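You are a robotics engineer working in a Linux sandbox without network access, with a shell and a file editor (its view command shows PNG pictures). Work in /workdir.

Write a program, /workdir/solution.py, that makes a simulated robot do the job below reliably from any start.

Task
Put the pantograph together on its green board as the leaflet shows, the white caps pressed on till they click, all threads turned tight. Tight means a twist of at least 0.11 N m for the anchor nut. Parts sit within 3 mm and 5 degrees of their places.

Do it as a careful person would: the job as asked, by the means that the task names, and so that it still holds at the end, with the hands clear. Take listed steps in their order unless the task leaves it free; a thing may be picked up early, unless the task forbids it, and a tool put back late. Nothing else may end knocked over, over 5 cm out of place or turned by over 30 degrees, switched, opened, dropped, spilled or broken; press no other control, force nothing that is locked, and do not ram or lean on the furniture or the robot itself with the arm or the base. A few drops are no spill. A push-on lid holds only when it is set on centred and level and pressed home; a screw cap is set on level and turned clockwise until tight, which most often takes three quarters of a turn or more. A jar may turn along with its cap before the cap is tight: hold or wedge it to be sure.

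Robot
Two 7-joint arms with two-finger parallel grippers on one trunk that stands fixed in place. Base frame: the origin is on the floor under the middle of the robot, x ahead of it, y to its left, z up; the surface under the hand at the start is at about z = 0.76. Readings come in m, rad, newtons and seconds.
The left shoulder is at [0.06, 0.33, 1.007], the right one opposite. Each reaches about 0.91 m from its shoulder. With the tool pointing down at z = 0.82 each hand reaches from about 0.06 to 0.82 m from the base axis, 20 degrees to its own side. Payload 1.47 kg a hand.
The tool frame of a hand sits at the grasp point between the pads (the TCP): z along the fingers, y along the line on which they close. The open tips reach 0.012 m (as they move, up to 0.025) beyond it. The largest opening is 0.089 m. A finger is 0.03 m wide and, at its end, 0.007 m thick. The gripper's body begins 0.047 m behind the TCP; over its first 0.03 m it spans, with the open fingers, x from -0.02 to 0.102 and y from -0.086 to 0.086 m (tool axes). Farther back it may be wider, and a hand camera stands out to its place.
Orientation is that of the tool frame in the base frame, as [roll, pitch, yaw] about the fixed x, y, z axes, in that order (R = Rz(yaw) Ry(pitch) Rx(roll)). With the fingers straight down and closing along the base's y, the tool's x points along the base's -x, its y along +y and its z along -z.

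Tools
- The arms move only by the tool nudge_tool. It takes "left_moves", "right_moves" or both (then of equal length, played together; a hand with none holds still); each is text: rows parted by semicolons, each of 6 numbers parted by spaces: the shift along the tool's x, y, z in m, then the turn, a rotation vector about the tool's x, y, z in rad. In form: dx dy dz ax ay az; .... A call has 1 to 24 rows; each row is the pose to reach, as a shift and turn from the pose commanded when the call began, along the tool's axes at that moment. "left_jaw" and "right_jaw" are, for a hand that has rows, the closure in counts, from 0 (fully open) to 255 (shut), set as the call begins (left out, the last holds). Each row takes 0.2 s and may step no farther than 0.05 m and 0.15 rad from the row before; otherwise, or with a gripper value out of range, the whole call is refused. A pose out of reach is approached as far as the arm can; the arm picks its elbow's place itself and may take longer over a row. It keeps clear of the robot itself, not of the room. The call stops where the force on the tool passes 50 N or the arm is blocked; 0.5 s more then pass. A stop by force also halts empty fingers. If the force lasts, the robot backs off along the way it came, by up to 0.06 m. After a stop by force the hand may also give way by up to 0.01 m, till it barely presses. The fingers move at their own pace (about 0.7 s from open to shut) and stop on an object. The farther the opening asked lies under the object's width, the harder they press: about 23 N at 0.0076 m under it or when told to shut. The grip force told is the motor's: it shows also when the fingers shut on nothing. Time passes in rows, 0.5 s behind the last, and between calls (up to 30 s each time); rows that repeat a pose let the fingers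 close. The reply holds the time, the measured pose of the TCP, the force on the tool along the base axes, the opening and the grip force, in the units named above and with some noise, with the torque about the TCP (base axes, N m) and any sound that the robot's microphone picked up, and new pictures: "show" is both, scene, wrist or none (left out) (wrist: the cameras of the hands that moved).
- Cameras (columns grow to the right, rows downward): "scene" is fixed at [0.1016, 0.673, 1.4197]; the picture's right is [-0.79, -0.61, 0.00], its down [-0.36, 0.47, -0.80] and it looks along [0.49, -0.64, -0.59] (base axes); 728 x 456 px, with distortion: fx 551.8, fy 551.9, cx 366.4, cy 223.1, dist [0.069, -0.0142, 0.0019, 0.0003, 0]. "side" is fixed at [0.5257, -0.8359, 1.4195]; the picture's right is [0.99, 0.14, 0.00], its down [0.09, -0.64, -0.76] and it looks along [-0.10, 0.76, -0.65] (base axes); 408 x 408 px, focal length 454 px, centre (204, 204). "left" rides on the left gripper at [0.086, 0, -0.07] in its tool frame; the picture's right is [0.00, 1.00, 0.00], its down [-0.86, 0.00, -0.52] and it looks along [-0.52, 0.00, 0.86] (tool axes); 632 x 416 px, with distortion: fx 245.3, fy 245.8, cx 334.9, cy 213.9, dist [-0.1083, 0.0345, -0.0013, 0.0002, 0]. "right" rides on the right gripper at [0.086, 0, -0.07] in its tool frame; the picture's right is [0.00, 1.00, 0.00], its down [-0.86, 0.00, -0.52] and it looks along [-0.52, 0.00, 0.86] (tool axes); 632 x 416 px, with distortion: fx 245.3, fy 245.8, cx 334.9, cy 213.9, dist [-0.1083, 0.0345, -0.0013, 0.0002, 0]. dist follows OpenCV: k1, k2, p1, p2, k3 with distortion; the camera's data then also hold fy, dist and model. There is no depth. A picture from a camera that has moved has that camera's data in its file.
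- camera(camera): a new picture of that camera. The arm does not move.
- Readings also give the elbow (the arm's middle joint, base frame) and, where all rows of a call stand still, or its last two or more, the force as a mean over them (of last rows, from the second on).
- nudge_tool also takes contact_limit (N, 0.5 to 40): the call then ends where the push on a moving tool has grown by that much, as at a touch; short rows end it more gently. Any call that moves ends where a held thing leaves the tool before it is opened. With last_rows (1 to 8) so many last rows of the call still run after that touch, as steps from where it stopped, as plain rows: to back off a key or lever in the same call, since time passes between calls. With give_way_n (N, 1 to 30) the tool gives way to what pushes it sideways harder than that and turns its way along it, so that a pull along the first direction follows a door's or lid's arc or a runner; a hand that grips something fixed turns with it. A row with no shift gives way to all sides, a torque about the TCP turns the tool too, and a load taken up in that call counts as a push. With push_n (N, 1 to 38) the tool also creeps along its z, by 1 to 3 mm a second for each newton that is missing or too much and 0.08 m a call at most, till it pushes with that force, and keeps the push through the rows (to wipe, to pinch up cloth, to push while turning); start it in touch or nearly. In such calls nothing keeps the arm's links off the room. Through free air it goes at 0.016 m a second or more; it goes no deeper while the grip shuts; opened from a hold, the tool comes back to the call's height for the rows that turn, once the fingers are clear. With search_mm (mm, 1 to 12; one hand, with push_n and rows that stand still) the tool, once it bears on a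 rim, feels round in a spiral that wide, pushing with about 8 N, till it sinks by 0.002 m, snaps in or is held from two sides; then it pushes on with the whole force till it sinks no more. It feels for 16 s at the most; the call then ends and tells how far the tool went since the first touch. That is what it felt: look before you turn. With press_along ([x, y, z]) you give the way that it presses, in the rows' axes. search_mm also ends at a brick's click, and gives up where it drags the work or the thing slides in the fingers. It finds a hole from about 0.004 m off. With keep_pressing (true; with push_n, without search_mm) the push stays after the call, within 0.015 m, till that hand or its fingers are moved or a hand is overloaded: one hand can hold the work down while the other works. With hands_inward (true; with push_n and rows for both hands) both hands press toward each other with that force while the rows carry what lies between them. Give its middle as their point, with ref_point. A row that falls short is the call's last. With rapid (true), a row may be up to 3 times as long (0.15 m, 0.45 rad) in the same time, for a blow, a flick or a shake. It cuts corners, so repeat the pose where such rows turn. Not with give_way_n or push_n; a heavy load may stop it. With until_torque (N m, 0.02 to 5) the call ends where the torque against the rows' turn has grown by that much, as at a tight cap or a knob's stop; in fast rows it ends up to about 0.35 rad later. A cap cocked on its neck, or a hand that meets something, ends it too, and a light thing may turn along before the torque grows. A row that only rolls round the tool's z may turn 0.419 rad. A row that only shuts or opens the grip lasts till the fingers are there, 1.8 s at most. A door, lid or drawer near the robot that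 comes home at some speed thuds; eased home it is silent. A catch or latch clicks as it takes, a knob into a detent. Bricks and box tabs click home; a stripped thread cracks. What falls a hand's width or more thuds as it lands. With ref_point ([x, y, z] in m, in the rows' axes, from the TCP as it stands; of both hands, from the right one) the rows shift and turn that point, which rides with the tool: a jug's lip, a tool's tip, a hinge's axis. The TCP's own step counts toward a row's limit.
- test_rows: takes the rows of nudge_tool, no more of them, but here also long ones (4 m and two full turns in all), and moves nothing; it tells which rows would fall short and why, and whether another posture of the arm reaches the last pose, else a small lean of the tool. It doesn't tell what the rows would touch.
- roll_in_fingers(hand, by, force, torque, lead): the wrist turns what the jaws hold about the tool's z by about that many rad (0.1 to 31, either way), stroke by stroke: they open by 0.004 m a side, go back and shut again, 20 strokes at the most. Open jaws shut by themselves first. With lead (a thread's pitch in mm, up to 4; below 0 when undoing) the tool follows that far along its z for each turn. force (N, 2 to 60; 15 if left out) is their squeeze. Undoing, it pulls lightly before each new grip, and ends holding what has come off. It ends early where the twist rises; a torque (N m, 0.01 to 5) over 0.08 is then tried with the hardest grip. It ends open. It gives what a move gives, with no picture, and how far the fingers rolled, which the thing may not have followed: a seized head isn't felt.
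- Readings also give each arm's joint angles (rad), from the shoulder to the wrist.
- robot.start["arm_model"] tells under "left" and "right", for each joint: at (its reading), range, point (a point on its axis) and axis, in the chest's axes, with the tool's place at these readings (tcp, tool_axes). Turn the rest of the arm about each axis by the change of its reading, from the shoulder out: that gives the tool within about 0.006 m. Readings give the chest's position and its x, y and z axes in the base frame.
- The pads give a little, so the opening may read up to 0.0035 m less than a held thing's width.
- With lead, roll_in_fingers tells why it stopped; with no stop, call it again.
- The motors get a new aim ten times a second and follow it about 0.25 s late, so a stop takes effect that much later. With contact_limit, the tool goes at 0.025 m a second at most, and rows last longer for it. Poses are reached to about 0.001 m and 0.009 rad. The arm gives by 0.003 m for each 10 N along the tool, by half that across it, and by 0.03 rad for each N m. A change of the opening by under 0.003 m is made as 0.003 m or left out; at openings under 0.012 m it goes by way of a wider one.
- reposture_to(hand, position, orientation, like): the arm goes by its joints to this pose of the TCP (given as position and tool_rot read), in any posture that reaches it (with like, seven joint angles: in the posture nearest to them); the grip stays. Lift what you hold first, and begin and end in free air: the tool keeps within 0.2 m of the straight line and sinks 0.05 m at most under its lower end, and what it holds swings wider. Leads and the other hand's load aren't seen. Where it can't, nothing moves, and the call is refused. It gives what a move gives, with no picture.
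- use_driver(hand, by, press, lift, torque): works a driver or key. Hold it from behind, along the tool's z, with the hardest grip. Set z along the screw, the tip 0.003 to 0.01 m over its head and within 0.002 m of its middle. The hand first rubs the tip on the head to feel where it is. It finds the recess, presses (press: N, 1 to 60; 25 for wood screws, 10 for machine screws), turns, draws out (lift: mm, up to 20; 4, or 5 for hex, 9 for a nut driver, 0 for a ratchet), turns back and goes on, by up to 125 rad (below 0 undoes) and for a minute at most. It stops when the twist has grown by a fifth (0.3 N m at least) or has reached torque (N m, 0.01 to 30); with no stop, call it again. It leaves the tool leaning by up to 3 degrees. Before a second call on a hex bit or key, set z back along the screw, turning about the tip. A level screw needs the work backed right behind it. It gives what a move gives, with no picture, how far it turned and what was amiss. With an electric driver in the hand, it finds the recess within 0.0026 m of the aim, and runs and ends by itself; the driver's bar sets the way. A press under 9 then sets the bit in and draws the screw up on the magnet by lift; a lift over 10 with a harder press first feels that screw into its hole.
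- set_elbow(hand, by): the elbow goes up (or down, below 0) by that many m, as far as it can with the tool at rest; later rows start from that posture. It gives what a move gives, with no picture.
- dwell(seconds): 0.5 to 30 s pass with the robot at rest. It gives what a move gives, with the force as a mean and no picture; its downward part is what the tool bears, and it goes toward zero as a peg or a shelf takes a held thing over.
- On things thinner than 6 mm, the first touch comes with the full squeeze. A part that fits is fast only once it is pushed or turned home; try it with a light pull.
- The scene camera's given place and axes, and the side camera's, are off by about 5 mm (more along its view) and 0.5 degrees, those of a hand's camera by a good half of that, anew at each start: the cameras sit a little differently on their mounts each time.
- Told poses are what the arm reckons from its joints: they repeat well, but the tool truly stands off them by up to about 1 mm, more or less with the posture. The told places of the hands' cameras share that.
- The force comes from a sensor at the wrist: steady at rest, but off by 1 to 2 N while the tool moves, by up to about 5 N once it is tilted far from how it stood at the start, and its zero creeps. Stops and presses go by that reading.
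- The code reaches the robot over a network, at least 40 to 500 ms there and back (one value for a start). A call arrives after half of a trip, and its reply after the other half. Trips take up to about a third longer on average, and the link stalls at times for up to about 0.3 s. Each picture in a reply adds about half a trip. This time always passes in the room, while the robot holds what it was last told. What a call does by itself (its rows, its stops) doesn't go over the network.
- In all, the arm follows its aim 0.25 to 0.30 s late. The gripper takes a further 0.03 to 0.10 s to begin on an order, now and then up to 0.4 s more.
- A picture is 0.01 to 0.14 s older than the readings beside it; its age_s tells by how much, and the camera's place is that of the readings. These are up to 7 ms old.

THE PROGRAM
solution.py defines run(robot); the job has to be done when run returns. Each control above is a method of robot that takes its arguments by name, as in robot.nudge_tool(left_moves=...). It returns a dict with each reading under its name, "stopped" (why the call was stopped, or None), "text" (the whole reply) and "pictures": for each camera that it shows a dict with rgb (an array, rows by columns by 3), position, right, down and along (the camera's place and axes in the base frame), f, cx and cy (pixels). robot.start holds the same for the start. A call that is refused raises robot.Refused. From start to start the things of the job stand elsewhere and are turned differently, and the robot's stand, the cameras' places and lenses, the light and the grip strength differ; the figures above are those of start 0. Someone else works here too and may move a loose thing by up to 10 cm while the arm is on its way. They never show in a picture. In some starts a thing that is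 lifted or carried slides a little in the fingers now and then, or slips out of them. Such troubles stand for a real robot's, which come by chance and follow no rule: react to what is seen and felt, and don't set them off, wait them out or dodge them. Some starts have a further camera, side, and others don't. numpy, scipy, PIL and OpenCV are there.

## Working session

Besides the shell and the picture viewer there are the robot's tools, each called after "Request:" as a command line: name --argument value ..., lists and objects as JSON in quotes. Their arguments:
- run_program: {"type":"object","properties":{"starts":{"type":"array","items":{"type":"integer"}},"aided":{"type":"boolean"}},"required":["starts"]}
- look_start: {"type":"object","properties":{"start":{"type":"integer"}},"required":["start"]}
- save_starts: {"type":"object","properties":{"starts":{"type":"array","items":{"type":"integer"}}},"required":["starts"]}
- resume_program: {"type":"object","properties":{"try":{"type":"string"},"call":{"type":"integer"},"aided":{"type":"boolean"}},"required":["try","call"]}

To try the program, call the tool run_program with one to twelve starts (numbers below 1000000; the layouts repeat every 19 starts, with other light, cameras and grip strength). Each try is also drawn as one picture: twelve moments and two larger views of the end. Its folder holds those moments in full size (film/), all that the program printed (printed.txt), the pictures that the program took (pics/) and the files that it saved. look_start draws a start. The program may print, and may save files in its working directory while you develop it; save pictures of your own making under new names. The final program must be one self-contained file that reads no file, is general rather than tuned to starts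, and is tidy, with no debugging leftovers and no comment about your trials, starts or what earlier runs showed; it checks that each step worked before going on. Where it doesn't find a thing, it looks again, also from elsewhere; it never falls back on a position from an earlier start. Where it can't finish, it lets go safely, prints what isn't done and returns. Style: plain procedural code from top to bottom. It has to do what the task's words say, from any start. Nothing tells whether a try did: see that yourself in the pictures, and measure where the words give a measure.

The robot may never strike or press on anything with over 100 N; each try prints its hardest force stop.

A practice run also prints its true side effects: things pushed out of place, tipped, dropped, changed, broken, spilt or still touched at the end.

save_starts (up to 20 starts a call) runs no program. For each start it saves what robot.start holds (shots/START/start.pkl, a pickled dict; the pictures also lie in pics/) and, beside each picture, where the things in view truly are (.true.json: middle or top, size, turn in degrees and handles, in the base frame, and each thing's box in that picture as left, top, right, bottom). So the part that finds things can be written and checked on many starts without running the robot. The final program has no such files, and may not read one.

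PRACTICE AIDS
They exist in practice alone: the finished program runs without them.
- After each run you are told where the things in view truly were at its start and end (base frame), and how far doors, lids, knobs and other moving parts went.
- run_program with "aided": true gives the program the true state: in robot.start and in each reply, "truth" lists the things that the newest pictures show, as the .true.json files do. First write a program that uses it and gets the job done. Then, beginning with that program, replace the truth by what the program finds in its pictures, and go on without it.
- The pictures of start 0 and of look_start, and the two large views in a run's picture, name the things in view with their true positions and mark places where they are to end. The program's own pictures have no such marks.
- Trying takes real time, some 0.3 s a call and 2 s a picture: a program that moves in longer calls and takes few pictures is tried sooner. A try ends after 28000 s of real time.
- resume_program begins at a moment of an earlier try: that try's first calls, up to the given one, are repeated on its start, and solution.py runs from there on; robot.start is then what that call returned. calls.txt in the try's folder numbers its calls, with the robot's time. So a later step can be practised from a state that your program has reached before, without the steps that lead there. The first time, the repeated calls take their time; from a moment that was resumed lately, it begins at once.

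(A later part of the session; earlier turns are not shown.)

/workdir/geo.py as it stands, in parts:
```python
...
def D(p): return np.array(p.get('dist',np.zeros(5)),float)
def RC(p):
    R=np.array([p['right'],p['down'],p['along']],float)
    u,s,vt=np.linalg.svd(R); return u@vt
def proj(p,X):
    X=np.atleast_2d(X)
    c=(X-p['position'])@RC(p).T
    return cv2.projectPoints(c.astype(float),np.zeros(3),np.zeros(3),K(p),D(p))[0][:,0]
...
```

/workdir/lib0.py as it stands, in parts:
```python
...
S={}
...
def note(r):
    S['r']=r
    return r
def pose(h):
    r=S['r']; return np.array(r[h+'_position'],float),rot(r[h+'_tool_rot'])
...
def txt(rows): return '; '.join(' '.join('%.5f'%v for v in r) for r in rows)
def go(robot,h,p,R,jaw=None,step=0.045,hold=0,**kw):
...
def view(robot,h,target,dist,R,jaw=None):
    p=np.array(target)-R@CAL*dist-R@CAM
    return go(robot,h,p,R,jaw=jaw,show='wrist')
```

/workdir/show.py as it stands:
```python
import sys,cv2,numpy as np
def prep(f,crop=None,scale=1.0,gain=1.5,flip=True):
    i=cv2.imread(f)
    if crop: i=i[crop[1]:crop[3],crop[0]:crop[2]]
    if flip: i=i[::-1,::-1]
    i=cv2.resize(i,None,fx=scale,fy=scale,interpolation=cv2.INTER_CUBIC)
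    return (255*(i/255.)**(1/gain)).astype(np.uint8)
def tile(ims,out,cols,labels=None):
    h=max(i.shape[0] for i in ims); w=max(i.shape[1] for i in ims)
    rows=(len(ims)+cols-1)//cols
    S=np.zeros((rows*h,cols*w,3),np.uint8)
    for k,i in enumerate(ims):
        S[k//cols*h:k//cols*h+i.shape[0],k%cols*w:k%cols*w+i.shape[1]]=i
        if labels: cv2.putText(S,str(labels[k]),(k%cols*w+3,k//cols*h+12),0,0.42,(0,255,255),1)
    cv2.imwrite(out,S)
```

```bash
cd /workdir; head -58 runs/004_start0/printed.txt; grep -n '^[0-9.]*$' runs/004_start0/printed.txt; ls runs/004_start0
```

```text
left -2.602
[0.403, -0.066, 0.134, 1.911, 0.01, 1.299, -0.003] [3.14, 0.004, -0.538] None
right -2.67
[2.363, -1.955, -0.456, 2.094, -1.349, 2.712, -3.06] [3.14, -0.003, -2.005] None
right t 6.4 err [-126.5  -52.5  151.8] [-3.000e-03  3.000e-04 -2.005e+00] F [-0.3, 0.1, -0.2] w 0.0888 None
1.4980175495147705
[0, 0, 0] 7.3 [0. 0. 0.] [0. 0. 0.] [-0.1, 0.1, 0.0]
[0.0003, 0, 0] 8.2 [0. 0. 0.] [0. 0. 0.] [-0.1, -0.1, -0.2]
[0.0003, 0, 0] 9.2 [0. 0. 0.] [0. 0. 0.] [-0.2, 0.0, 0.0]
[0.0003, 0, 0] 10.1 [0. 0. 0.] [0. 0. 0.] [-0.2, 0.0, -0.2]
[0.0003, 0, 0] 11.0 [ 0.88  0.47 -0.2 ] [0. 0. 0.] [-0.3, 0.4, -0.2]
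[-0.0003, 0, 0] 11.9 [ 0.88  0.47 -0.1 ] [0. 0. 0.] [0.0, 0.1, -0.2]
[-0.0003, 0, 0] 12.8 [-0.09  0.04 -0.3 ] [-0.  1.  0.] [-0.1, 0.2, -0.2]
[-0.0003, 0, 0] 13.7 [-0.09  0.04 -0.3 ] [0. 0. 0.] [0.1, 0.2, -0.1]
[-0.0003, 0, 0] 14.7 [-0.09  0.04 -0.3 ] [0. 0. 0.] [0.0, 0.2, -0.2]
[0, 0.0003, 0] 15.6 [-0.09  0.04 -0.3 ] [0. 0. 0.] [0.0, 0.1, -0.2]
[0, 0.0003, 0] 16.5 [-0.43  0.97  0.1 ] [-0.  1.  0.] [-0.1, 0.2, 0.1]
[0, 0.0003, 0] 17.4 [-0.43  0.97  0.1 ] [0. 0. 0.] [0.0, -0.1, -0.2]
[0, 0.0003, 0] 18.4 [-0.43  0.97  0.1 ] [0. 0. 0.] [0.0, -0.1, 0.0]
[0, -0.0003, 0] 19.4 [-0.43  0.97  0.1 ] [0. 0. 0.] [0.0, 0.2, -0.2]
[0, -0.0003, 0] 20.3 [-0.43  0.97  0.1 ] [0. 0. 0.] [-0.2, 0.3, -0.2]
[0, -0.0003, 0] 21.2 [-0.43  0.97  0.1 ] [0. 0. 0.] [0.1, 0.0, -0.2]
[0, -0.0003, 0] 22.1 [ 0.18 -0.08  0.  ] [-0. -0.  2.] [-0.1, 0.1, -0.1]
[0, 0, 0.0003] 23.1 [ 0.09 -0.04  0.  ] [0. 0. 0.] [0.0, 0.2, 0.0]
[0, 0, 0.0003] 24.0 [ 0.09 -0.04  0.  ] [0. 0. 0.] [0.1, 0.1, -0.1]
[0, 0, 0.0003] 24.9 [0.13 0.05 1.1 ] [0. 0. 0.] [-0.2, -0.1, -0.2]
[0, 0, -0.0003] 25.8 [0.13 0.05 1.  ] [0. 0. 0.] [-0.1, 0.0, 0.0]
[0, 0, -0.0003] 26.7 [ 0.13  0.27 -0.3 ] [0. 0. 0.] [-0.2, 0.1, -0.3]
[0, 0, -0.0003] 27.7 [ 0.13  0.27 -0.2 ] [0. 0. 0.] [-0.2, -0.1, -0.1]
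[0.005, 0, 0] 28.6 [ 3.72 -0.29 -0.19] [0. 0. 0.] [-0.1, 0.3, 0.0]
[-0.005, 0, 0] 29.5 [-1.51 -0.4  -0.2 ] [-0.  1.  0.] [-0.3, 0.1, -0.2]
[0, 0.005, 0] 30.4 [-1.84  4.82 -0.1 ] [-0. -0.  2.] [0.1, 0.3, 0.1]
[0, -0.005, 0] 31.3 [-1.79 -0.05 -0.  ] [-0.  1.  0.] [0.1, -0.3, 0.0]
[0, 0, 0.005] 32.3 [-1.45  0.22  4.9 ] [0. 0. 0.] [0.2, 0.2, -0.3]
[0, 0, -0.005] 33.2 [-1.39  0.09 -0.2 ] [-0. -0.  2.] [0.1, 0.0, -0.5]
[0, 0, 0] 34.1 [-1.39  0.09 -0.1 ] [0. 0. 0.] [0.3, -0.1, -0.4]
[0, 0, 0] 35.0 [-1.39  0.09 -0.1 ] [0. 0. 0.] [0.1, 0.1, -0.3]
0.003 35.9 [-1.39  0.09 -0.1 ] [0. 0. 0.]
0.003 36.8 [-1.44  0.23 -0.1 ] [-0. -0.  9.]
0.003 37.8 [-1.35  0.18 -0.  ] [-0. -0.  9.]
-0.003 38.7 [-1.35  0.18 -0.  ] [-0. -0.  9.]
-0.003 39.6 [-1.35  0.18 -0.  ] [-0. -0.  9.]
-0.003 40.5 [-1.35  0.18 -0.  ] [-0. -0.  1.]
9.786587238311768
0 41.4 0.0888 0.1
64 42.6 0.0668 0.1
128 43.9 0.0441 0.0
160 45.0 0.0328 0.0
190 46.3 0.0229 0.0
210 47.5 0.016 0.1
230 48.7 0.0076 0.0
255 49.9 0.0 18.9
0 51.7 0.0888 0.0
15.426895141601562
right t 52.7 err [-123.9  -50.6  140. ] [-0.0011  0.0023 -0.006 ] F [0.3, 0.2, -0.2] w 0.0888 None
right t 53.7 err [-123.9  -50.6  140.1] [-0.0022  0.0015 -1.006 ] F [0.2, 0.2, -0.2] w 0.0888 None
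right t 54.7 err [-123.9  -50.6  140.1] [-3.000e-03  3.000e-04 -2.006e+00] F [0.5, 0.1, -0.3] w 0.0888 None
right t 55.7 err [-123.9  -50.6  140.1] [-3.600e-03 -1.500e-03 -3.006e+00] F [0.3, 0.2, -0.1] w 0.0888 None
6:1.4980175495147705
44:9.786587238311768
54:15.426895141601562
63:21.874852418899536
100:59.98314714431763
calls.txt
film
film.png
log.pkl
pics
printed.txt
solution.py
```

```bash
cd /workdir; cat >> lib0.py <<'E'
import time
LOG=[]
def keep(tag,r):
    LOG.append((tag,{k:v for k,v in r.items()}))
def roll0(robot,h):
    q7=S['r'][h+'_joint angles'][6]
    n=int(abs(q7)/0.4)+1
    sg=1 if h=='left' else -1
    r=note(robot.nudge_tool(**{h+'_moves':txt([[0,0,0,0,0,sg*q7*(k+1)/n] for k in range(n)])}))
    print(r[h+'_joint angles'],r[h+'_tool_rot'],r['stopped'])
def ori(head,lean=0,roll=0):
    return Rot.from_euler('z',head).as_matrix()@Rot.from_euler('y',-lean).as_matrix()@Rot.from_euler('z',roll).as_matrix()@np.diag([1.,-1,-1])
E
cat lib0.py > solution.py; cat >> solution.py <<'E'
def run(robot):
    note(robot.start)
    roll0(robot,'left'); roll0(robot,'right')
    h='right'
    go(robot,h,[0.55,-0.3,0.86],ori(0))
    print(S['r']['right_joint angles'])
    p0,R0=pose(h)
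    cum=np.zeros(6)
    def st(rows,tag='',**kw):
        nonlocal cum
        rows=np.array(rows,float)/1000
        r=note(robot.nudge_tool(right_moves=txt(rows),**kw))
        cum=cum+rows[-1]*1000
        p,R=pose(h)
        m=np.r_[R0.T@(p-p0),Rot.from_matrix(R0.T@R).as_rotvec()]*1000
        print(tag,r['time_s'],'cmd',np.round(cum,2),'meas',np.round(m,1),'err',np.round(m-cum,1),r['stopped'] or '')
    Z=[0]*6
    def v(i,a):
        z=[0]*6; z[i]=a; return z
    for k in range(3):
        st([v(0,5)],'A'); st([v(0,-5)],'A')
    for k in range(3):
        st([v(2,5)],'B'); st([v(2,-5)],'B')
    for k in range(3):
        st([v(2,-5),Z],'C')
    for k in range(3):
        st([v(2,-5),v(2,-5),Z,Z,Z,Z],'D')
    for k in range(8): st([v(0,0.25)],'E')
    for k in range(8): st([v(0,-0.25)],'E')
    for k in range(6):
        st([[0.2,0,-5,0,0,0],[0.2,0,0,0,0,0]],'F')
    for k in range(6):
        st([[0,0.2,-5,0,0,0],[0,0.2,0,0,0,0]],'G')
    for k in range(3):
        st([v(2,10)],'H',contact_limit=3); st([v(2,-10)],'H')
    for k in range(6):
        st([[0,0,-5,0,0,2],[0,0,0,0,0,2]],'I')
    for k in range(6):
        st([[0,0,0,0,0,30],[0,0,0,0,0,2]],'J')
    for k in range(4):
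        st([v(1,30)],'K'); st([v(1,-30)],'K')
E
```

```text
(no output)
```

Request:
run_program --starts '[0]'

```text
start 0: the program ran to its end; ended at 83 s after 75 calls; force stops 0; side effects: none; picture: runs/005_start0/film.png
truly, at the start (base frame, m): setting board middle [0.588, -0.025, 0.778], turned -91.0 degrees; pivot foot middle [0.654, -0.432, 0.778], turned 52.0 degrees; pivot foot middle [0.555, -0.394, 0.782], turned -88.0 degrees; pivot foot middle [0.563, -0.325, 0.782], turned 91.0 degrees; tracer foot middle [0.695, -0.282, 0.782], turned 74.0 degrees; long arm middle [0.579, 0.363, 0.776], turned -2.0 degrees; long arm middle [0.577, 0.313, 0.776], turned -2.0 degrees; short arm middle [0.576, 0.263, 0.776], turned -2.0 degrees; short arm middle [0.575, 0.213, 0.776], turned -2.0 degrees; lead holder middle [0.624, -0.274, 0.773], turned 8.0 degrees; ring weight middle [0.596, -0.377, 0.771], turned 175.0 degrees; pivot cap middle [0.592, -0.213, 0.77], turned 93.0 degrees; pivot cap middle [0.448, -0.304, 0.772], turned 22.0 degrees; pivot cap middle [0.535, -0.261, 0.772], turned 90.0 degrees; pivot cap middle [0.484, -0.347, 0.772], turned 88.0 degrees; anchor nut middle [0.54, -0.209, 0.77], turned -1.0 degrees
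truly, at the end (base frame, m): setting board middle [0.588, -0.025, 0.778], turned -91.0 degrees; pivot foot middle [0.654, -0.432, 0.778], turned 52.0 degrees; pivot foot middle [0.555, -0.394, 0.782], turned -88.0 degrees; pivot foot middle [0.563, -0.325, 0.782], turned 91.0 degrees; tracer foot middle [0.695, -0.282, 0.782], turned 74.0 degrees; long arm middle [0.579, 0.363, 0.776], turned -2.0 degrees; long arm middle [0.577, 0.313, 0.776], turned -2.0 degrees; short arm middle [0.576, 0.263, 0.776], turned -2.0 degrees; short arm middle [0.575, 0.213, 0.776], turned -2.0 degrees; lead holder middle [0.624, -0.274, 0.773], turned 8.0 degrees; ring weight middle [0.596, -0.377, 0.771], turned 175.0 degrees; pivot cap middle [0.592, -0.213, 0.77], turned 93.0 degrees; pivot cap middle [0.448, -0.304, 0.772], turned 22.0 degrees; pivot cap middle [0.535, -0.261, 0.772], turned 90.0 degrees; pivot cap middle [0.484, -0.347, 0.772], turned 88.0 degrees; anchor nut middle [0.54, -0.209, 0.77], turned -1.0 degrees
eas [ 0.1  0.7  9.7 -1.2  3.  -2. ] err [-1.1 -0.5 -0.3 -1.2  3.  -2. ] 
H 60.8 cmd [1.2 1.2 0.  0.  0.  0. ] meas [-0.1  0.7 -0.5  1.   3.  -2. ] err [-1.3 -0.5 -0.5  1.   3.  -2. ] 
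I 61.9 cmd [1.2 1.2 0.  0.  0.  2. ] meas [ 0.2  0.8 -0.8 -1.2  3.  -2. ] err [-1.  -0.4 -0.8 -1.2  3.  -4. ] 
I 63.0 cmd [1.2 1.2 0.  0.  0.  4. ] meas [ 0.4  0.9 -0.3 -1.2  3.  -2. ] err [-0.8 -0.3 -0.3 -1.2  3.  -6. ] 
I 64.1 cmd [1.2 1.2 0.  0.  0.  6. ] meas [ 0.3  1.  -0.   0.   2.   7. ] err [-0.9 -0.2 -0.   0.   2.   1. ] 
I 65.3 cmd [1.2 1.2 0.  0.  0.  8. ] meas [-0.   0.2 -0.4  0.   4.   7. ] err [-1.2 -1.  -0.4  0.   4.  -1. ] 
I 66.4 cmd [ 1.2  1.2  0.   0.   0.  10. ] meas [-0.   0.7 -0.4  0.   4.   7. ] err [-1.2 -0.5 -0.4  0.   4.  -3. ] 
I 67.5 cmd [ 1.2  1.2  0.   0.   0.  12. ] meas [-0.2  0.6 -0.4  0.   4.   7. ] err [-1.4 -0.6 -0.4  0.   4.  -5. ] 
J 68.6 cmd [ 1.2  1.2  0.   0.   0.  14. ] meas [-0.2  0.6 -0.4  0.   3.  10. ] err [-1.4 -0.6 -0.4  0.   3.  -4. ] 
J 69.7 cmd [ 1.2  1.2  0.   0.   0.  16. ] meas [-0.1  0.6 -0.5  0.   3.  12. ] err [-1.3 -0.6 -0.5  0.   3.  -4. ] 
J 70.9 cmd [ 1.2  1.2  0.   0.   0.  18. ] meas [-0.1  0.5 -0.6  1.1  3.  18. ] err [-1.3 -0.7 -0.6  1.1  3.  -0. ] 
J 72.0 cmd [ 1.2  1.2  0.   0.   0.  20. ] meas [-0.1  0.5 -0.7  1.1  3.  18. ] err [-1.3 -0.7 -0.7  1.1  3.  -2. ] 
J 73.1 cmd [ 1.2  1.2  0.   0.   0.  22. ] meas [-0.   0.5 -0.8  1.1  3.  18. ] err [-1.2 -0.7 -0.8  1.1  3.  -4. ] 
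J 74.2 cmd [ 1.2  1.2  0.   0.   0.  24. ] meas [ 0.1  0.4 -0.9  1.1  5.  24. ] err [-1.1 -0.8 -0.9  1.1  5.  -0. ] 
K 76.0 cmd [ 1.2 31.2  0.   0.   0.  24. ] meas [-0.2 31.  -0.9  1.1  5.  21. ] err [-1.4 -0.2 -0.9  1.1  5.  -3. ] 
K 77.7 cmd [ 1.2  1.2  0.   0.   0.  24. ] meas [ 0.3  0.7 -0.5  1.1  5.  21. ] err [-0.9 -0.5 -0.5  1.1  5.  -3. ] 
K 78.6 cmd [ 1.2 31.2  0.   0.   0.  24. ] meas [-0.5 30.2 -0.4  1.   5.  19. ] err [-1.7 -1.  -0.4  1.   5.  -5. ] 
K 79.5 cmd [ 1.2  1.2  0.   0.   0.  24. ] meas [ 0.7  1.4 -0.3 -1.1  5.  23. ] err [-0.5  0.2 -0.3 -1.1  5.  -1. ] 
K 80.4 cmd [ 1.2 31.2  0.   0.   0.  24. ] meas [-0.6 30.2 -0.4  1.   5.  19. ] err [-1.8 -1.  -0.4  1.   5.  -5. ] 
K 81.4 cmd [ 1.2  1.2  0.   0.   0.  24. ] meas [ 0.4  1.6 -0.6  0.   7.  23. ] err [-0.8  0.4 -0.6  0.   7.  -1. ] 
K 82.3 cmd [ 1.2 31.2  0.   0.   0.  24. ] meas [-0.4 30.4 -0.6  3.   5.  19. ] err [-1.6 -0.8 -0.6  3.   5.  -5. ] 
K 83.4 cmd [ 1.2  1.2  0.   0.   0.  24. ] meas [-0.   1.  -0.5 -0.1  5.  21. ] err [-1.2 -0.2 -0.5 -0.1  5.  -3. ]
```

```bash
cd /workdir; cat $(ls -d runs/* | tail -1)/printed.txt | sed 's/  */ /g'
```

```text
[0.403, -0.066, 0.134, 1.911, 0.01, 1.299, -0.003] [3.14, 0.004, -0.536] None
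[0.564, -0.45, -0.527, 2.283, -0.23, 1.264, -0.316] [-3.14, 0.0, 0.468] None
right t 6.0 err [ 1. -0.7 -0.2] [ 0.0006 0.005 -0. ] F [0.0, 0.3, -0.1] w 0.0888 None
[0.572, 0.244, -0.534, 2.103, 0.166, 0.84, -0.059]
A 7.0 cmd [5. 0. 0. 0. 0. 0.] meas [ 4.7 -0.6 0.1 -1.2 3. -2. ] err [-0.3 -0.6 0.1 -1.2 3. -2. ] 
A 7.9 cmd [0. 0. 0. 0. 0. 0.] meas [-1. -0.5 -0.2 -1.2 3. -2. ] err [-1. -0.5 -0.2 -1.2 3. -2. ] 
A 8.8 cmd [5. 0. 0. 0. 0. 0.] meas [ 3.6 -0.6 -0.3 -1.2 3. -2. ] err [-1.4 -0.6 -0.3 -1.2 3. -2. ] 
A 9.7 cmd [0. 0. 0. 0. 0. 0.] meas [-1.6 -0.3 -0.1 -1.2 3. -2. ] err [-1.6 -0.3 -0.1 -1.2 3. -2. ] 
A 10.7 cmd [5. 0. 0. 0. 0. 0.] meas [ 4.8 -0.5 -0.4 1. 3. -2. ] err [-0.2 -0.5 -0.4 1. 3. -2. ] 
A 11.6 cmd [0. 0. 0. 0. 0. 0.] meas [-0.9 -0.3 -0.5 -1.2 3. -2. ] err [-0.9 -0.3 -0.5 -1.2 3. -2. ] 
B 12.5 cmd [0. 0. 5. 0. 0. 0.] meas [-0.7 -0.5 4.3 -1.2 3. -2. ] err [-0.7 -0.5 -0.7 -1.2 3. -2. ] 
B 13.4 cmd [0. 0. 0. 0. 0. 0.] meas [-1.3 -0.4 -0.7 -1.2 3. -2. ] err [-1.3 -0.4 -0.7 -1.2 3. -2. ] 
B 14.4 cmd [0. 0. 5. 0. 0. 0.] meas [-1. -0.3 5.2 -1.2 3. -2. ] err [-1. -0.3 0.2 -1.2 3. -2. ] 
B 15.3 cmd [0. 0. 0. 0. 0. 0.] meas [-1.2 -0.3 -0.6 -1.2 3. -2. ] err [-1.2 -0.3 -0.6 -1.2 3. -2. ] 
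B 16.2 cmd [0. 0. 5. 0. 0. 0.] meas [-1.2 -0.1 5. -1.2 3. -2. ] err [-1.2 -0.1 0. -1.2 3. -2. ] 
B 17.1 cmd [0. 0. 0. 0. 0. 0.] meas [-1.2 -0.5 -0.8 -1.2 3. -2. ] err [-1.2 -0.5 -0.8 -1.2 3. -2. ] 
C 18.3 cmd [0. 0. 0. 0. 0. 0.] meas [-1.2 -0.8 -0.8 -1.2 3. -2. ] err [-1.2 -0.8 -0.8 -1.2 3. -2. ] 
C 19.4 cmd [0. 0. 0. 0. 0. 0.] meas [-1.2 -0.4 -0.5 -1.2 3. -2. ] err [-1.2 -0.4 -0.5 -1.2 3. -2. ] 
C 20.5 cmd [0. 0. 0. 0. 0. 0.] meas [-1.1 -0.4 -0.3 -1.2 3. -2. ] err [-1.1 -0.4 -0.3 -1.2 3. -2. ] 
D 22.5 cmd [0. 0. 0. 0. 0. 0.] meas [-0.9 -0.4 -0.5 -1.2 3. -2. ] err [-0.9 -0.4 -0.5 -1.2 3. -2. ] 
D 24.4 cmd [0. 0. 0. 0. 0. 0.] meas [-1. -0.3 -0.6 -1.2 3. -2. ] err [-1. -0.3 -0.6 -1.2 3. -2. ] 
D 26.3 cmd [0. 0. 0. 0. 0. 0.] meas [-1.2 -0.3 -0.7 -1.2 3. -2. ] err [-1.2 -0.3 -0.7 -1.2 3. -2. ] 
E 27.3 cmd [0.25 0. 0. 0. 0. 0. ] meas [-1.2 -0.2 -0.7 -1.2 3. -2. ] err [-1.5 -0.2 -0.7 -1.2 3. -2. ] 
E 28.2 cmd [0.5 0. 0. 0. 0. 0. ] meas [-1.2 -0.3 -0.7 -1.2 3. -2. ] err [-1.7 -0.3 -0.7 -1.2 3. -2. ] 
E 29.1 cmd [0.75 0. 0. 0. 0. 0. ] meas [-0.2 -0.8 -0.6 -1.2 3. -2. ] err [-1. -0.8 -0.6 -1.2 3. -2. ] 
E 30.0 cmd [1. 0. 0. 0. 0. 0.] meas [-0.2 -0.7 -0.7 -1.2 3. -2. ] err [-1.2 -0.7 -0.7 -1.2 3. -2. ] 
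E 31.0 cmd [1.25 0. 0. 0. 0. 0. ] meas [-0.2 -0.8 -0.7 -1.2 3. -2. ] err [-1.5 -0.8 -0.7 -1.2 3. -2. ] 
E 31.9 cmd [1.5 0. 0. 0. 0. 0. ] meas [-0.2 -0.7 -0.7 -1.2 3. -2. ] err [-1.7 -0.7 -0.7 -1.2 3. -2. ] 
E 32.8 cmd [1.75 0. 0. 0. 0. 0. ] meas [-0.2 -0.7 -0.7 -1.2 3. -2. ] err [-2. -0.7 -0.7 -1.2 3. -2. ] 
E 33.8 cmd [2. 0. 0. 0. 0. 0.] meas [ 0.4 0.1 -0.5 -1.2 3. -2. ] err [-1.6 0.1 -0.5 -1.2 3. -2. ] 
E 34.7 cmd [1.75 0. 0. 0. 0. 0. ] meas [ 0.3 -0. -0.6 -1.2 3. -2. ] err [-1.5 -0. -0.6 -1.2 3. -2. ] 
E 35.6 cmd [1.5 0. 0. 0. 0. 0. ] meas [ 0.3 -0. -0.6 -1.2 3. -2. ] err [-1.2 -0. -0.6 -1.2 3. -2. ] 
E 36.5 cmd [1.25 0. 0. 0. 0. 0. ] meas [-0.1 -0.9 -0.5 -1.2 3. -2. ] err [-1.4 -0.9 -0.5 -1.2 3. -2. ] 
E 37.4 cmd [1. 0. 0. 0. 0. 0.] meas [-0.2 -0.7 -0.5 -1.2 3. -2. ] err [-1.2 -0.7 -0.5 -1.2 3. -2. ] 
E 38.3 cmd [0.75 0. 0. 0. 0. 0. ] meas [-0.2 -0.7 -0.5 -1.2 3. -2. ] err [-1. -0.7 -0.5 -1.2 3. -2. ] 
E 39.3 cmd [0.5 0. 0. 0. 0. 0. ] meas [-0.2 -0.8 -0.5 -1.2 3. -2. ] err [-0.7 -0.8 -0.5 -1.2 3. -2. ] 
E 40.2 cmd [0.25 0. 0. 0. 0. 0. ] meas [-0.2 -0.7 -0.5 -1.2 3. -2. ] err [-0.5 -0.7 -0.5 -1.2 3. -2. ] 
E 41.1 cmd [0. 0. 0. 0. 0. 0.] meas [-1. -0. -0.5 -1.2 3. -2. ] err [-1. -0. -0.5 -1.2 3. -2. ] 
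F 42.3 cmd [0.2 0. 0. 0. 0. 0. ] meas [-0.4 -0.2 -1. -1.2 3. -2. ] err [-0.6 -0.2 -1. -1.2 3. -2. ] 
F 43.4 cmd [0.4 0. 0. 0. 0. 0. ] meas [-1. -0.8 -0.9 -1.2 3. -2. ] err [-1.4 -0.8 -0.9 -1.2 3. -2. ] 
F 44.5 cmd [0.6 0. 0. 0. 0. 0. ] meas [-1. -0.4 -0.3 -1.2 3. -2. ] err [-1.6 -0.4 -0.3 -1.2 3. -2. ] 
F 45.6 cmd [0.8 0. 0. 0. 0. 0. ] meas [-0.6 -0.7 -0.6 -1.2 3. -2. ] err [-1.4 -0.7 -0.6 -1.2 3. -2. ] 
F 46.7 cmd [1. 0. 0. 0. 0. 0.] meas [-0.3 -0.5 -0.5 -1.2 3. -2. ] err [-1.3 -0.5 -0.5 -1.2 3. -2. ] 
F 47.9 cmd [1.2 0. 0. 0. 0. 0. ] meas [ 0.2 -0.4 -0.7 -1.2 3. -2. ] err [-1. -0.4 -0.7 -1.2 3. -2. ] 
G 49.0 cmd [1.2 0.2 0. 0. 0. 0. ] meas [ 0.3 -0.3 0.1 -1.2 3. -2. ] err [-0.9 -0.5 0.1 -1.2 3. -2. ] 
G 50.1 cmd [1.2 0.4 0. 0. 0. 0. ] meas [ 0.5 0.1 -0.6 1. 3. -2. ] err [-0.7 -0.3 -0.6 1. 3. -2. ] 
G 51.2 cmd [1.2 0.6 0. 0. 0. 0. ] meas [ 0.1 0.2 -0.5 -1.2 3. -2. ] err [-1.1 -0.4 -0.5 -1.2 3. -2. ] 
G 52.4 cmd [1.2 0.8 0. 0. 0. 0. ] meas [ 0.5 0.5 -1. -1.2 3. -2. ] err [-0.7 -0.3 -1. -1.2 3. -2. ] 
G 53.5 cmd [1.2 1. 0. 0. 0. 0. ] meas [ 0.6 0.4 -0.8 -1.2 3. -2. ] err [-0.6 -0.6 -0.8 -1.2 3. -2. ] 
G 54.6 cmd [1.2 1.2 0. 0. 0. 0. ] meas [ 0.3 0.4 -0.9 -1.2 3. -2. ] err [-0.9 -0.8 -0.9 -1.2 3. -2. ] 
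H 55.7 cmd [ 1.2 1.2 10. 0. 0. 0. ] meas [-0.4 0.8 10. -1.2 3. -2. ] err [-1.6 -0.4 0. -1.2 3. -2. ] 
H 56.7 cmd [1.2 1.2 0. 0. 0. 0. ] meas [-0.1 0.5 -0.4 -1.2 3. -2. ] err [-1.3 -0.7 -0.4 -1.2 3. -2. ] 
H 57.8 cmd [ 1.2 1.2 10. 0. 0. 0. ] meas [-0.2 0.8 10. -1.2 3. -2. ] err [-1.4 -0.4 0. -1.2 3. -2. ] 
H 58.7 cmd [1.2 1.2 0. 0. 0. 0. ] meas [-0.1 0.9 -0.3 -1.2 3. -2. ] err [-1.3 -0.3 -0.3 -1.2 3. -2. ] 
H 59.9 cmd [ 1.2 1.2 10. 0. 0. 0. ] meas [ 0.1 0.7 9.7 -1.2 3. -2. ] err [-1.1 -0.5 -0.3 -1.2 3. -2. ] 
H 60.8 cmd [1.2 1.2 0. 0. 0. 0. ] meas [-0.1 0.7 -0.5 1. 3. -2. ] err [-1.3 -0.5 -0.5 1. 3. -2. ] 
I 61.9 cmd [1.2 1.2 0. 0. 0. 2. ] meas [ 0.2 0.8 -0.8 -1.2 3. -2. ] err [-1. -0.4 -0.8 -1.2 3. -4. ] 
I 63.0 cmd [1.2 1.2 0. 0. 0. 4. ] meas [ 0.4 0.9 -0.3 -1.2 3. -2. ] err [-0.8 -0.3 -0.3 -1.2 3. -6. ] 
I 64.1 cmd [1.2 1.2 0. 0. 0. 6. ] meas [ 0.3 1. -0. 0. 2. 7. ] err [-0.9 -0.2 -0. 0. 2. 1. ] 
I 65.3 cmd [1.2 1.2 0. 0. 0. 8. ] meas [-0. 0.2 -0.4 0. 4. 7. ] err [-1.2 -1. -0.4 0. 4. -1. ] 
I 66.4 cmd [ 1.2 1.2 0. 0. 0. 10. ] meas [-0. 0.7 -0.4 0. 4. 7. ] err [-1.2 -0.5 -0.4 0. 4. -3. ] 
I 67.5 cmd [ 1.2 1.2 0. 0. 0. 12. ] meas [-0.2 0.6 -0.4 0. 4. 7. ] err [-1.4 -0.6 -0.4 0. 4. -5. ] 
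J 68.6 cmd [ 1.2 1.2 0. 0. 0. 14. ] meas [-0.2 0.6 -0.4 0. 3. 10. ] err [-1.4 -0.6 -0.4 0. 3. -4. ] 
J 69.7 cmd [ 1.2 1.2 0. 0. 0. 16. ] meas [-0.1 0.6 -0.5 0. 3. 12. ] err [-1.3 -0.6 -0.5 0. 3. -4. ] 
J 70.9 cmd [ 1.2 1.2 0. 0. 0. 18. ] meas [-0.1 0.5 -0.6 1.1 3. 18. ] err [-1.3 -0.7 -0.6 1.1 3. -0. ] 
J 72.0 cmd [ 1.2 1.2 0. 0. 0. 20. ] meas [-0.1 0.5 -0.7 1.1 3. 18. ] err [-1.3 -0.7 -0.7 1.1 3. -2. ] 
J 73.1 cmd [ 1.2 1.2 0. 0. 0. 22. ] meas [-0. 0.5 -0.8 1.1 3. 18. ] err [-1.2 -0.7 -0.8 1.1 3. -4. ] 
J 74.2 cmd [ 1.2 1.2 0. 0. 0. 24. ] meas [ 0.1 0.4 -0.9 1.1 5. 24. ] err [-1.1 -0.8 -0.9 1.1 5. -0. ] 
K 76.0 cmd [ 1.2 31.2 0. 0. 0. 24. ] meas [-0.2 31. -0.9 1.1 5. 21. ] err [-1.4 -0.2 -0.9 1.1 5. -3. ] 
K 77.7 cmd [ 1.2 1.2 0. 0. 0. 24. ] meas [ 0.3 0.7 -0.5 1.1 5. 21. ] err [-0.9 -0.5 -0.5 1.1 5. -3. ] 
K 78.6 cmd [ 1.2 31.2 0. 0. 0. 24. ] meas [-0.5 30.2 -0.4 1. 5. 19. ] err [-1.7 -1. -0.4 1. 5. -5. ] 
K 79.5 cmd [ 1.2 1.2 0. 0. 0. 24. ] meas [ 0.7 1.4 -0.3 -1.1 5. 23. ] err [-0.5 0.2 -0.3 -1.1 5. -1. ] 
K 80.4 cmd [ 1.2 31.2 0. 0. 0. 24. ] meas [-0.6 30.2 -0.4 1. 5. 19. ] err [-1.8 -1. -0.4 1. 5. -5. ] 
K 81.4 cmd [ 1.2 1.2 0. 0. 0. 24. ] meas [ 0.4 1.6 -0.6 0. 7. 23. ] err [-0.8 0.4 -0.6 0. 7. -1. ] 
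K 82.3 cmd [ 1.2 31.2 0. 0. 0. 24. ] meas [-0.4 30.4 -0.6 3. 5. 19. ] err [-1.6 -0.8 -0.6 3. 5. -5. ] 
K 83.4 cmd [ 1.2 1.2 0. 0. 0. 24. ] meas [-0. 1. -0.5 -0.1 5. 21. ] err [-1.2 -0.2 -0.5 -0.1 5. -3. ] 
```

```bash
cd /workdir; cat lib0.py > solution.py; cat >> solution.py <<'E'
def run(robot):
    note(robot.start)
    import builtins; builtins.print=lambda *a,**k:None
    roll0(robot,'left'); roll0(robot,'right')
    h='right'
    for ro in (-2,-1,0,1,2):
        keep('cal',go(robot,h,[0.55,-0.3,0.87],ori(0,0,ro),show='wrist'))
    for hd,le in ((1,0.5),(0,0.5),(-1,0.5)):
        keep('cal',view(robot,h,[0.55,-0.3,0.77],0.2,ori(hd,le)))
    for nm,t in (('foot',[0.563,-0.325,0.78]),('lead',[0.624,-0.274,0.773]),('nut',[0.54,-0.209,0.77]),('ring',[0.596,-0.377,0.771]),('cap',[0.535,-0.261,0.772])):
        for hd,le in ((1.5,0),(0,0),(-1.5,0)):
            R=ori(hd,le)
            keep(nm,go(robot,h,np.r_[t[:2],0.818]-R[:,0]*0.03,R,show='wrist'))
    go(robot,h,[0.45,-0.4,0.95],ori(0))
    h='left'
    for ro in (-2,-1,0,1,2):
        keep('cal',go(robot,h,[0.55,0.0,0.87],ori(-0.5,0,ro),show='wrist'))
    for hd,le in ((0.5,0.5),(-0.5,0.5),(-1.5,0.5)):
        keep('cal',view(robot,h,[0.58,-0.02,0.77],0.2,ori(hd,le)))
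    for nm,t in (('anchor',[0.51,0.105,0.785]),('boss',[0.505,-0.155,0.785]),('recess',[0.59,0.04,0.775]),('bar',[0.575,0.263,0.776]),('bar',[0.577,0.313,0.776])):
        for hd,le in ((1.2,0),(-0.3,0),(-1.8,0)):
            R=ori(hd,le)
            keep(nm,go(robot,h,np.r_[t[:2],0.818]-R[:,0]*0.03,R,show='wrist'))
    # low side views
    go(robot,h,[0.5,0.1,0.9],ori(-1.0))
    for nm,t,hd in (('anchorlow',[0.51,0.105,0.785],0.2),('barlow',[0.577,0.363,0.776],-0.6)):
        go(robot,h,np.r_[t[:2],0.9],ori(hd,0,-3.14 if hd>-0.5 else 3.14))
        keep(nm,go(robot,h,np.r_[t[:2],0.845],ori(hd,0.6,3.14),show='wrist'))
        go(robot,h,np.r_[t[:2],0.9],ori(hd,0,-3.14 if hd>-0.5 else 3.14))
        break
    pickle.dump(LOG,open('log.pkl','wb'))
E
```

```text
(no output)
```

Request:
run_program --starts '[0]'

```text
start 0: the program ran to its end; ended at 171 s after 53 calls; force stops 0; side effects: none; picture: runs/006_start0/film.png
truly, at the start (base frame, m): setting board middle [0.588, -0.025, 0.778], turned -91.0 degrees; pivot foot middle [0.654, -0.432, 0.778], turned 52.0 degrees; pivot foot middle [0.555, -0.394, 0.782], turned -88.0 degrees; pivot foot middle [0.563, -0.325, 0.782], turned 91.0 degrees; tracer foot middle [0.695, -0.282, 0.782], turned 74.0 degrees; long arm middle [0.579, 0.363, 0.776], turned -2.0 degrees; long arm middle [0.577, 0.313, 0.776], turned -2.0 degrees; short arm middle [0.576, 0.263, 0.776], turned -2.0 degrees; short arm middle [0.575, 0.213, 0.776], turned -2.0 degrees; lead holder middle [0.624, -0.274, 0.773], turned 8.0 degrees; ring weight middle [0.596, -0.377, 0.771], turned 175.0 degrees; pivot cap middle [0.592, -0.213, 0.77], turned 93.0 degrees; pivot cap middle [0.448, -0.304, 0.772], turned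 22.0 degrees; pivot cap middle [0.535, -0.261, 0.772], turned 90.0 degrees; pivot cap middle [0.484, -0.347, 0.772], turned 88.0 degrees; anchor nut middle [0.54, -0.209, 0.77], turned -1.0 degrees
truly, at the end (base frame, m): setting board middle [0.528, 0.007, 0.778], turned -92.0 degrees; pivot foot middle [0.654, -0.432, 0.778], turned 52.0 degrees; pivot foot middle [0.555, -0.394, 0.782], turned -88.0 degrees; pivot foot middle [0.563, -0.325, 0.782], turned 91.0 degrees; tracer foot middle [0.695, -0.282, 0.782], turned 74.0 degrees; long arm middle [0.579, 0.363, 0.776], turned -2.0 degrees; long arm middle [0.577, 0.313, 0.776], turned -2.0 degrees; short arm middle [0.576, 0.263, 0.776], turned -2.0 degrees; short arm middle [0.575, 0.213, 0.776], turned -2.0 degrees; lead holder middle [0.616, -0.275, 0.773], turned 8.0 degrees; ring weight middle [0.596, -0.377, 0.771], turned 175.0 degrees; pivot cap middle [0.592, -0.213, 0.77], turned 93.0 degrees; pivot cap middle [0.448, -0.304, 0.772], turned 22.0 degrees; pivot cap middle [0.535, -0.261, 0.772], turned 90.0 degrees; pivot cap middle [0.484, -0.347, 0.772], turned 88.0 degrees; anchor nut middle [0.54, -0.209, 0.77], turned -1.0 degrees
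```

```bash
cd /workdir; cp $(ls -d runs/* | tail -1)/log.pkl cal0.pkl; python3 - <<'E'
from geo import *
from show import *
L=pickle.load(open('cal0.pkl','rb'))
T={'foot':[0.563,-0.325,0.782],'lead':[0.624,-0.274,0.773],'nut':[0.54,-0.209,0.77],'ring':[0.596,-0.377,0.771],'cap':[0.535,-0.261,0.772],'anchor':[0.51,0.105,0.785],'boss':[0.505,-0.155,0.785],'recess':[0.59,0.04,0.775],'anchorlow':[0.51,0.105,0.785]}
ims=[];lab=[]
for i,(tag,r) in enumerate(L):
    h=list(r['pictures'])[0]; p=r['pictures'][h]
    if tag in T:
        u,v=proj(p,T[tag])[0]
        c=cv2.getRectSubPix(p['rgb'],(128,128),(u,v))
        c=cv2.resize(c,None,fx=2.5,fy=2.5,interpolation=cv2.INTER_CUBIC)[:,:,::-1]
        ims.append((255*(c/255.)**0.75).astype(np.uint8)); lab.append(f'{i} {tag}')
tile(ims,'v/a.png',6,lab)
E
```

```text
(no output)
```

View /workdir/v/a.png

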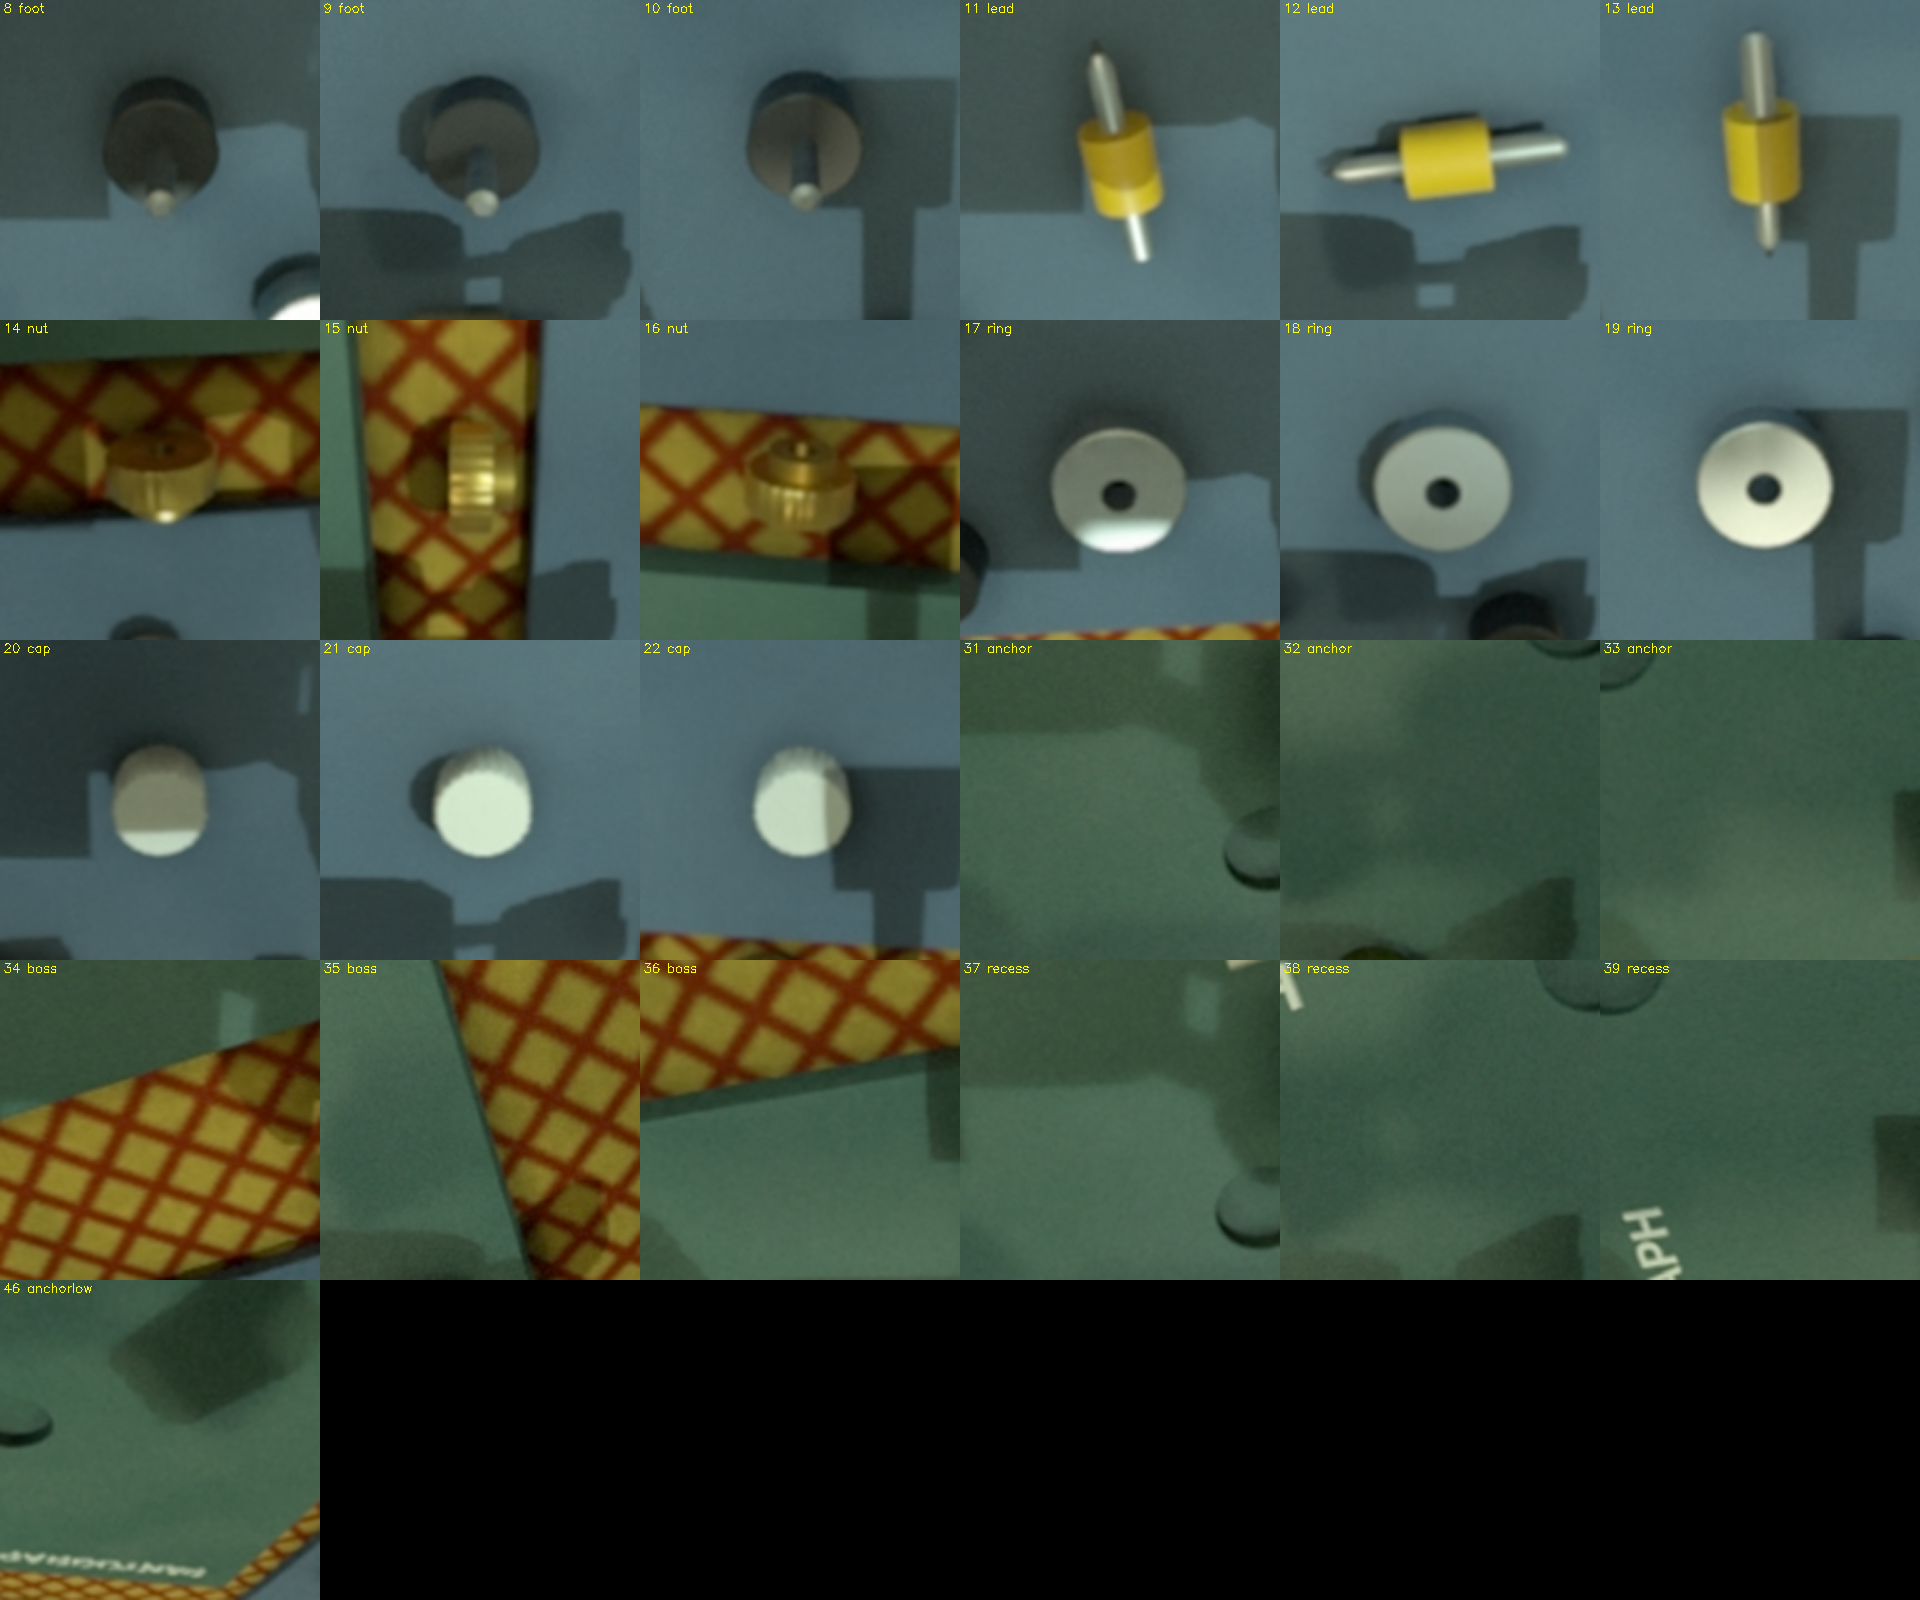

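```bash
cd /workdir; cat >> geo.py <<'E'
def ortho(p,x0,x1,y0,y1,z,res):
    X,Y=np.meshgrid(np.arange(x1,x0,-res),np.arange(y1,y0,-res),indexing='ij')
    P=np.stack([X,Y,np.full_like(X,z)],-1).reshape(-1,3)
    c=(P-p['position'])@RC(p).T
    ok=(c[:,2]>0.01)&(np.hypot(c[:,0],c[:,1])<2.0*c[:,2])
    x=c[:,0]/c[:,2];y=c[:,1]/c[:,2];r2=x*x+y*y;k=D(p);g=1+k[0]*r2+k[1]*r2*r2
    u=(x*g+2*k[2]*x*y+k[3]*(r2+2*x*x))*p['f']+p['cx'];v=(y*g+k[2]*(r2+2*y*y)+2*k[3]*x*y)*p.get('fy',p['f'])+p['cy']
    u[~ok]=-10
    return cv2.remap(p['rgb'],u.reshape(X.shape).astype('f'),v.reshape(X.shape).astype('f'),cv2.INTER_CUBIC)
E
python3 - <<'E'
from geo import *
from show import *
L=pickle.load(open('cal0.pkl','rb'))
ims=[];lab=[]
for i in (0,1,7,13,19,22,23,24,25,26,28,30):
    tag,r=L[i]
    h=list(r['pictures'])[0]; p=r['pictures'][h]
    ims.append(ortho(p,0.38,0.76,-0.45,0.2,0.772,0.0014)[:,:,::-1]); lab.append(f"{i} {tag} {h} {r['time_s']} {r[h+'_position']}")
tile(ims,'v/a.png',4,lab)
E
```

```text
(no output)
```

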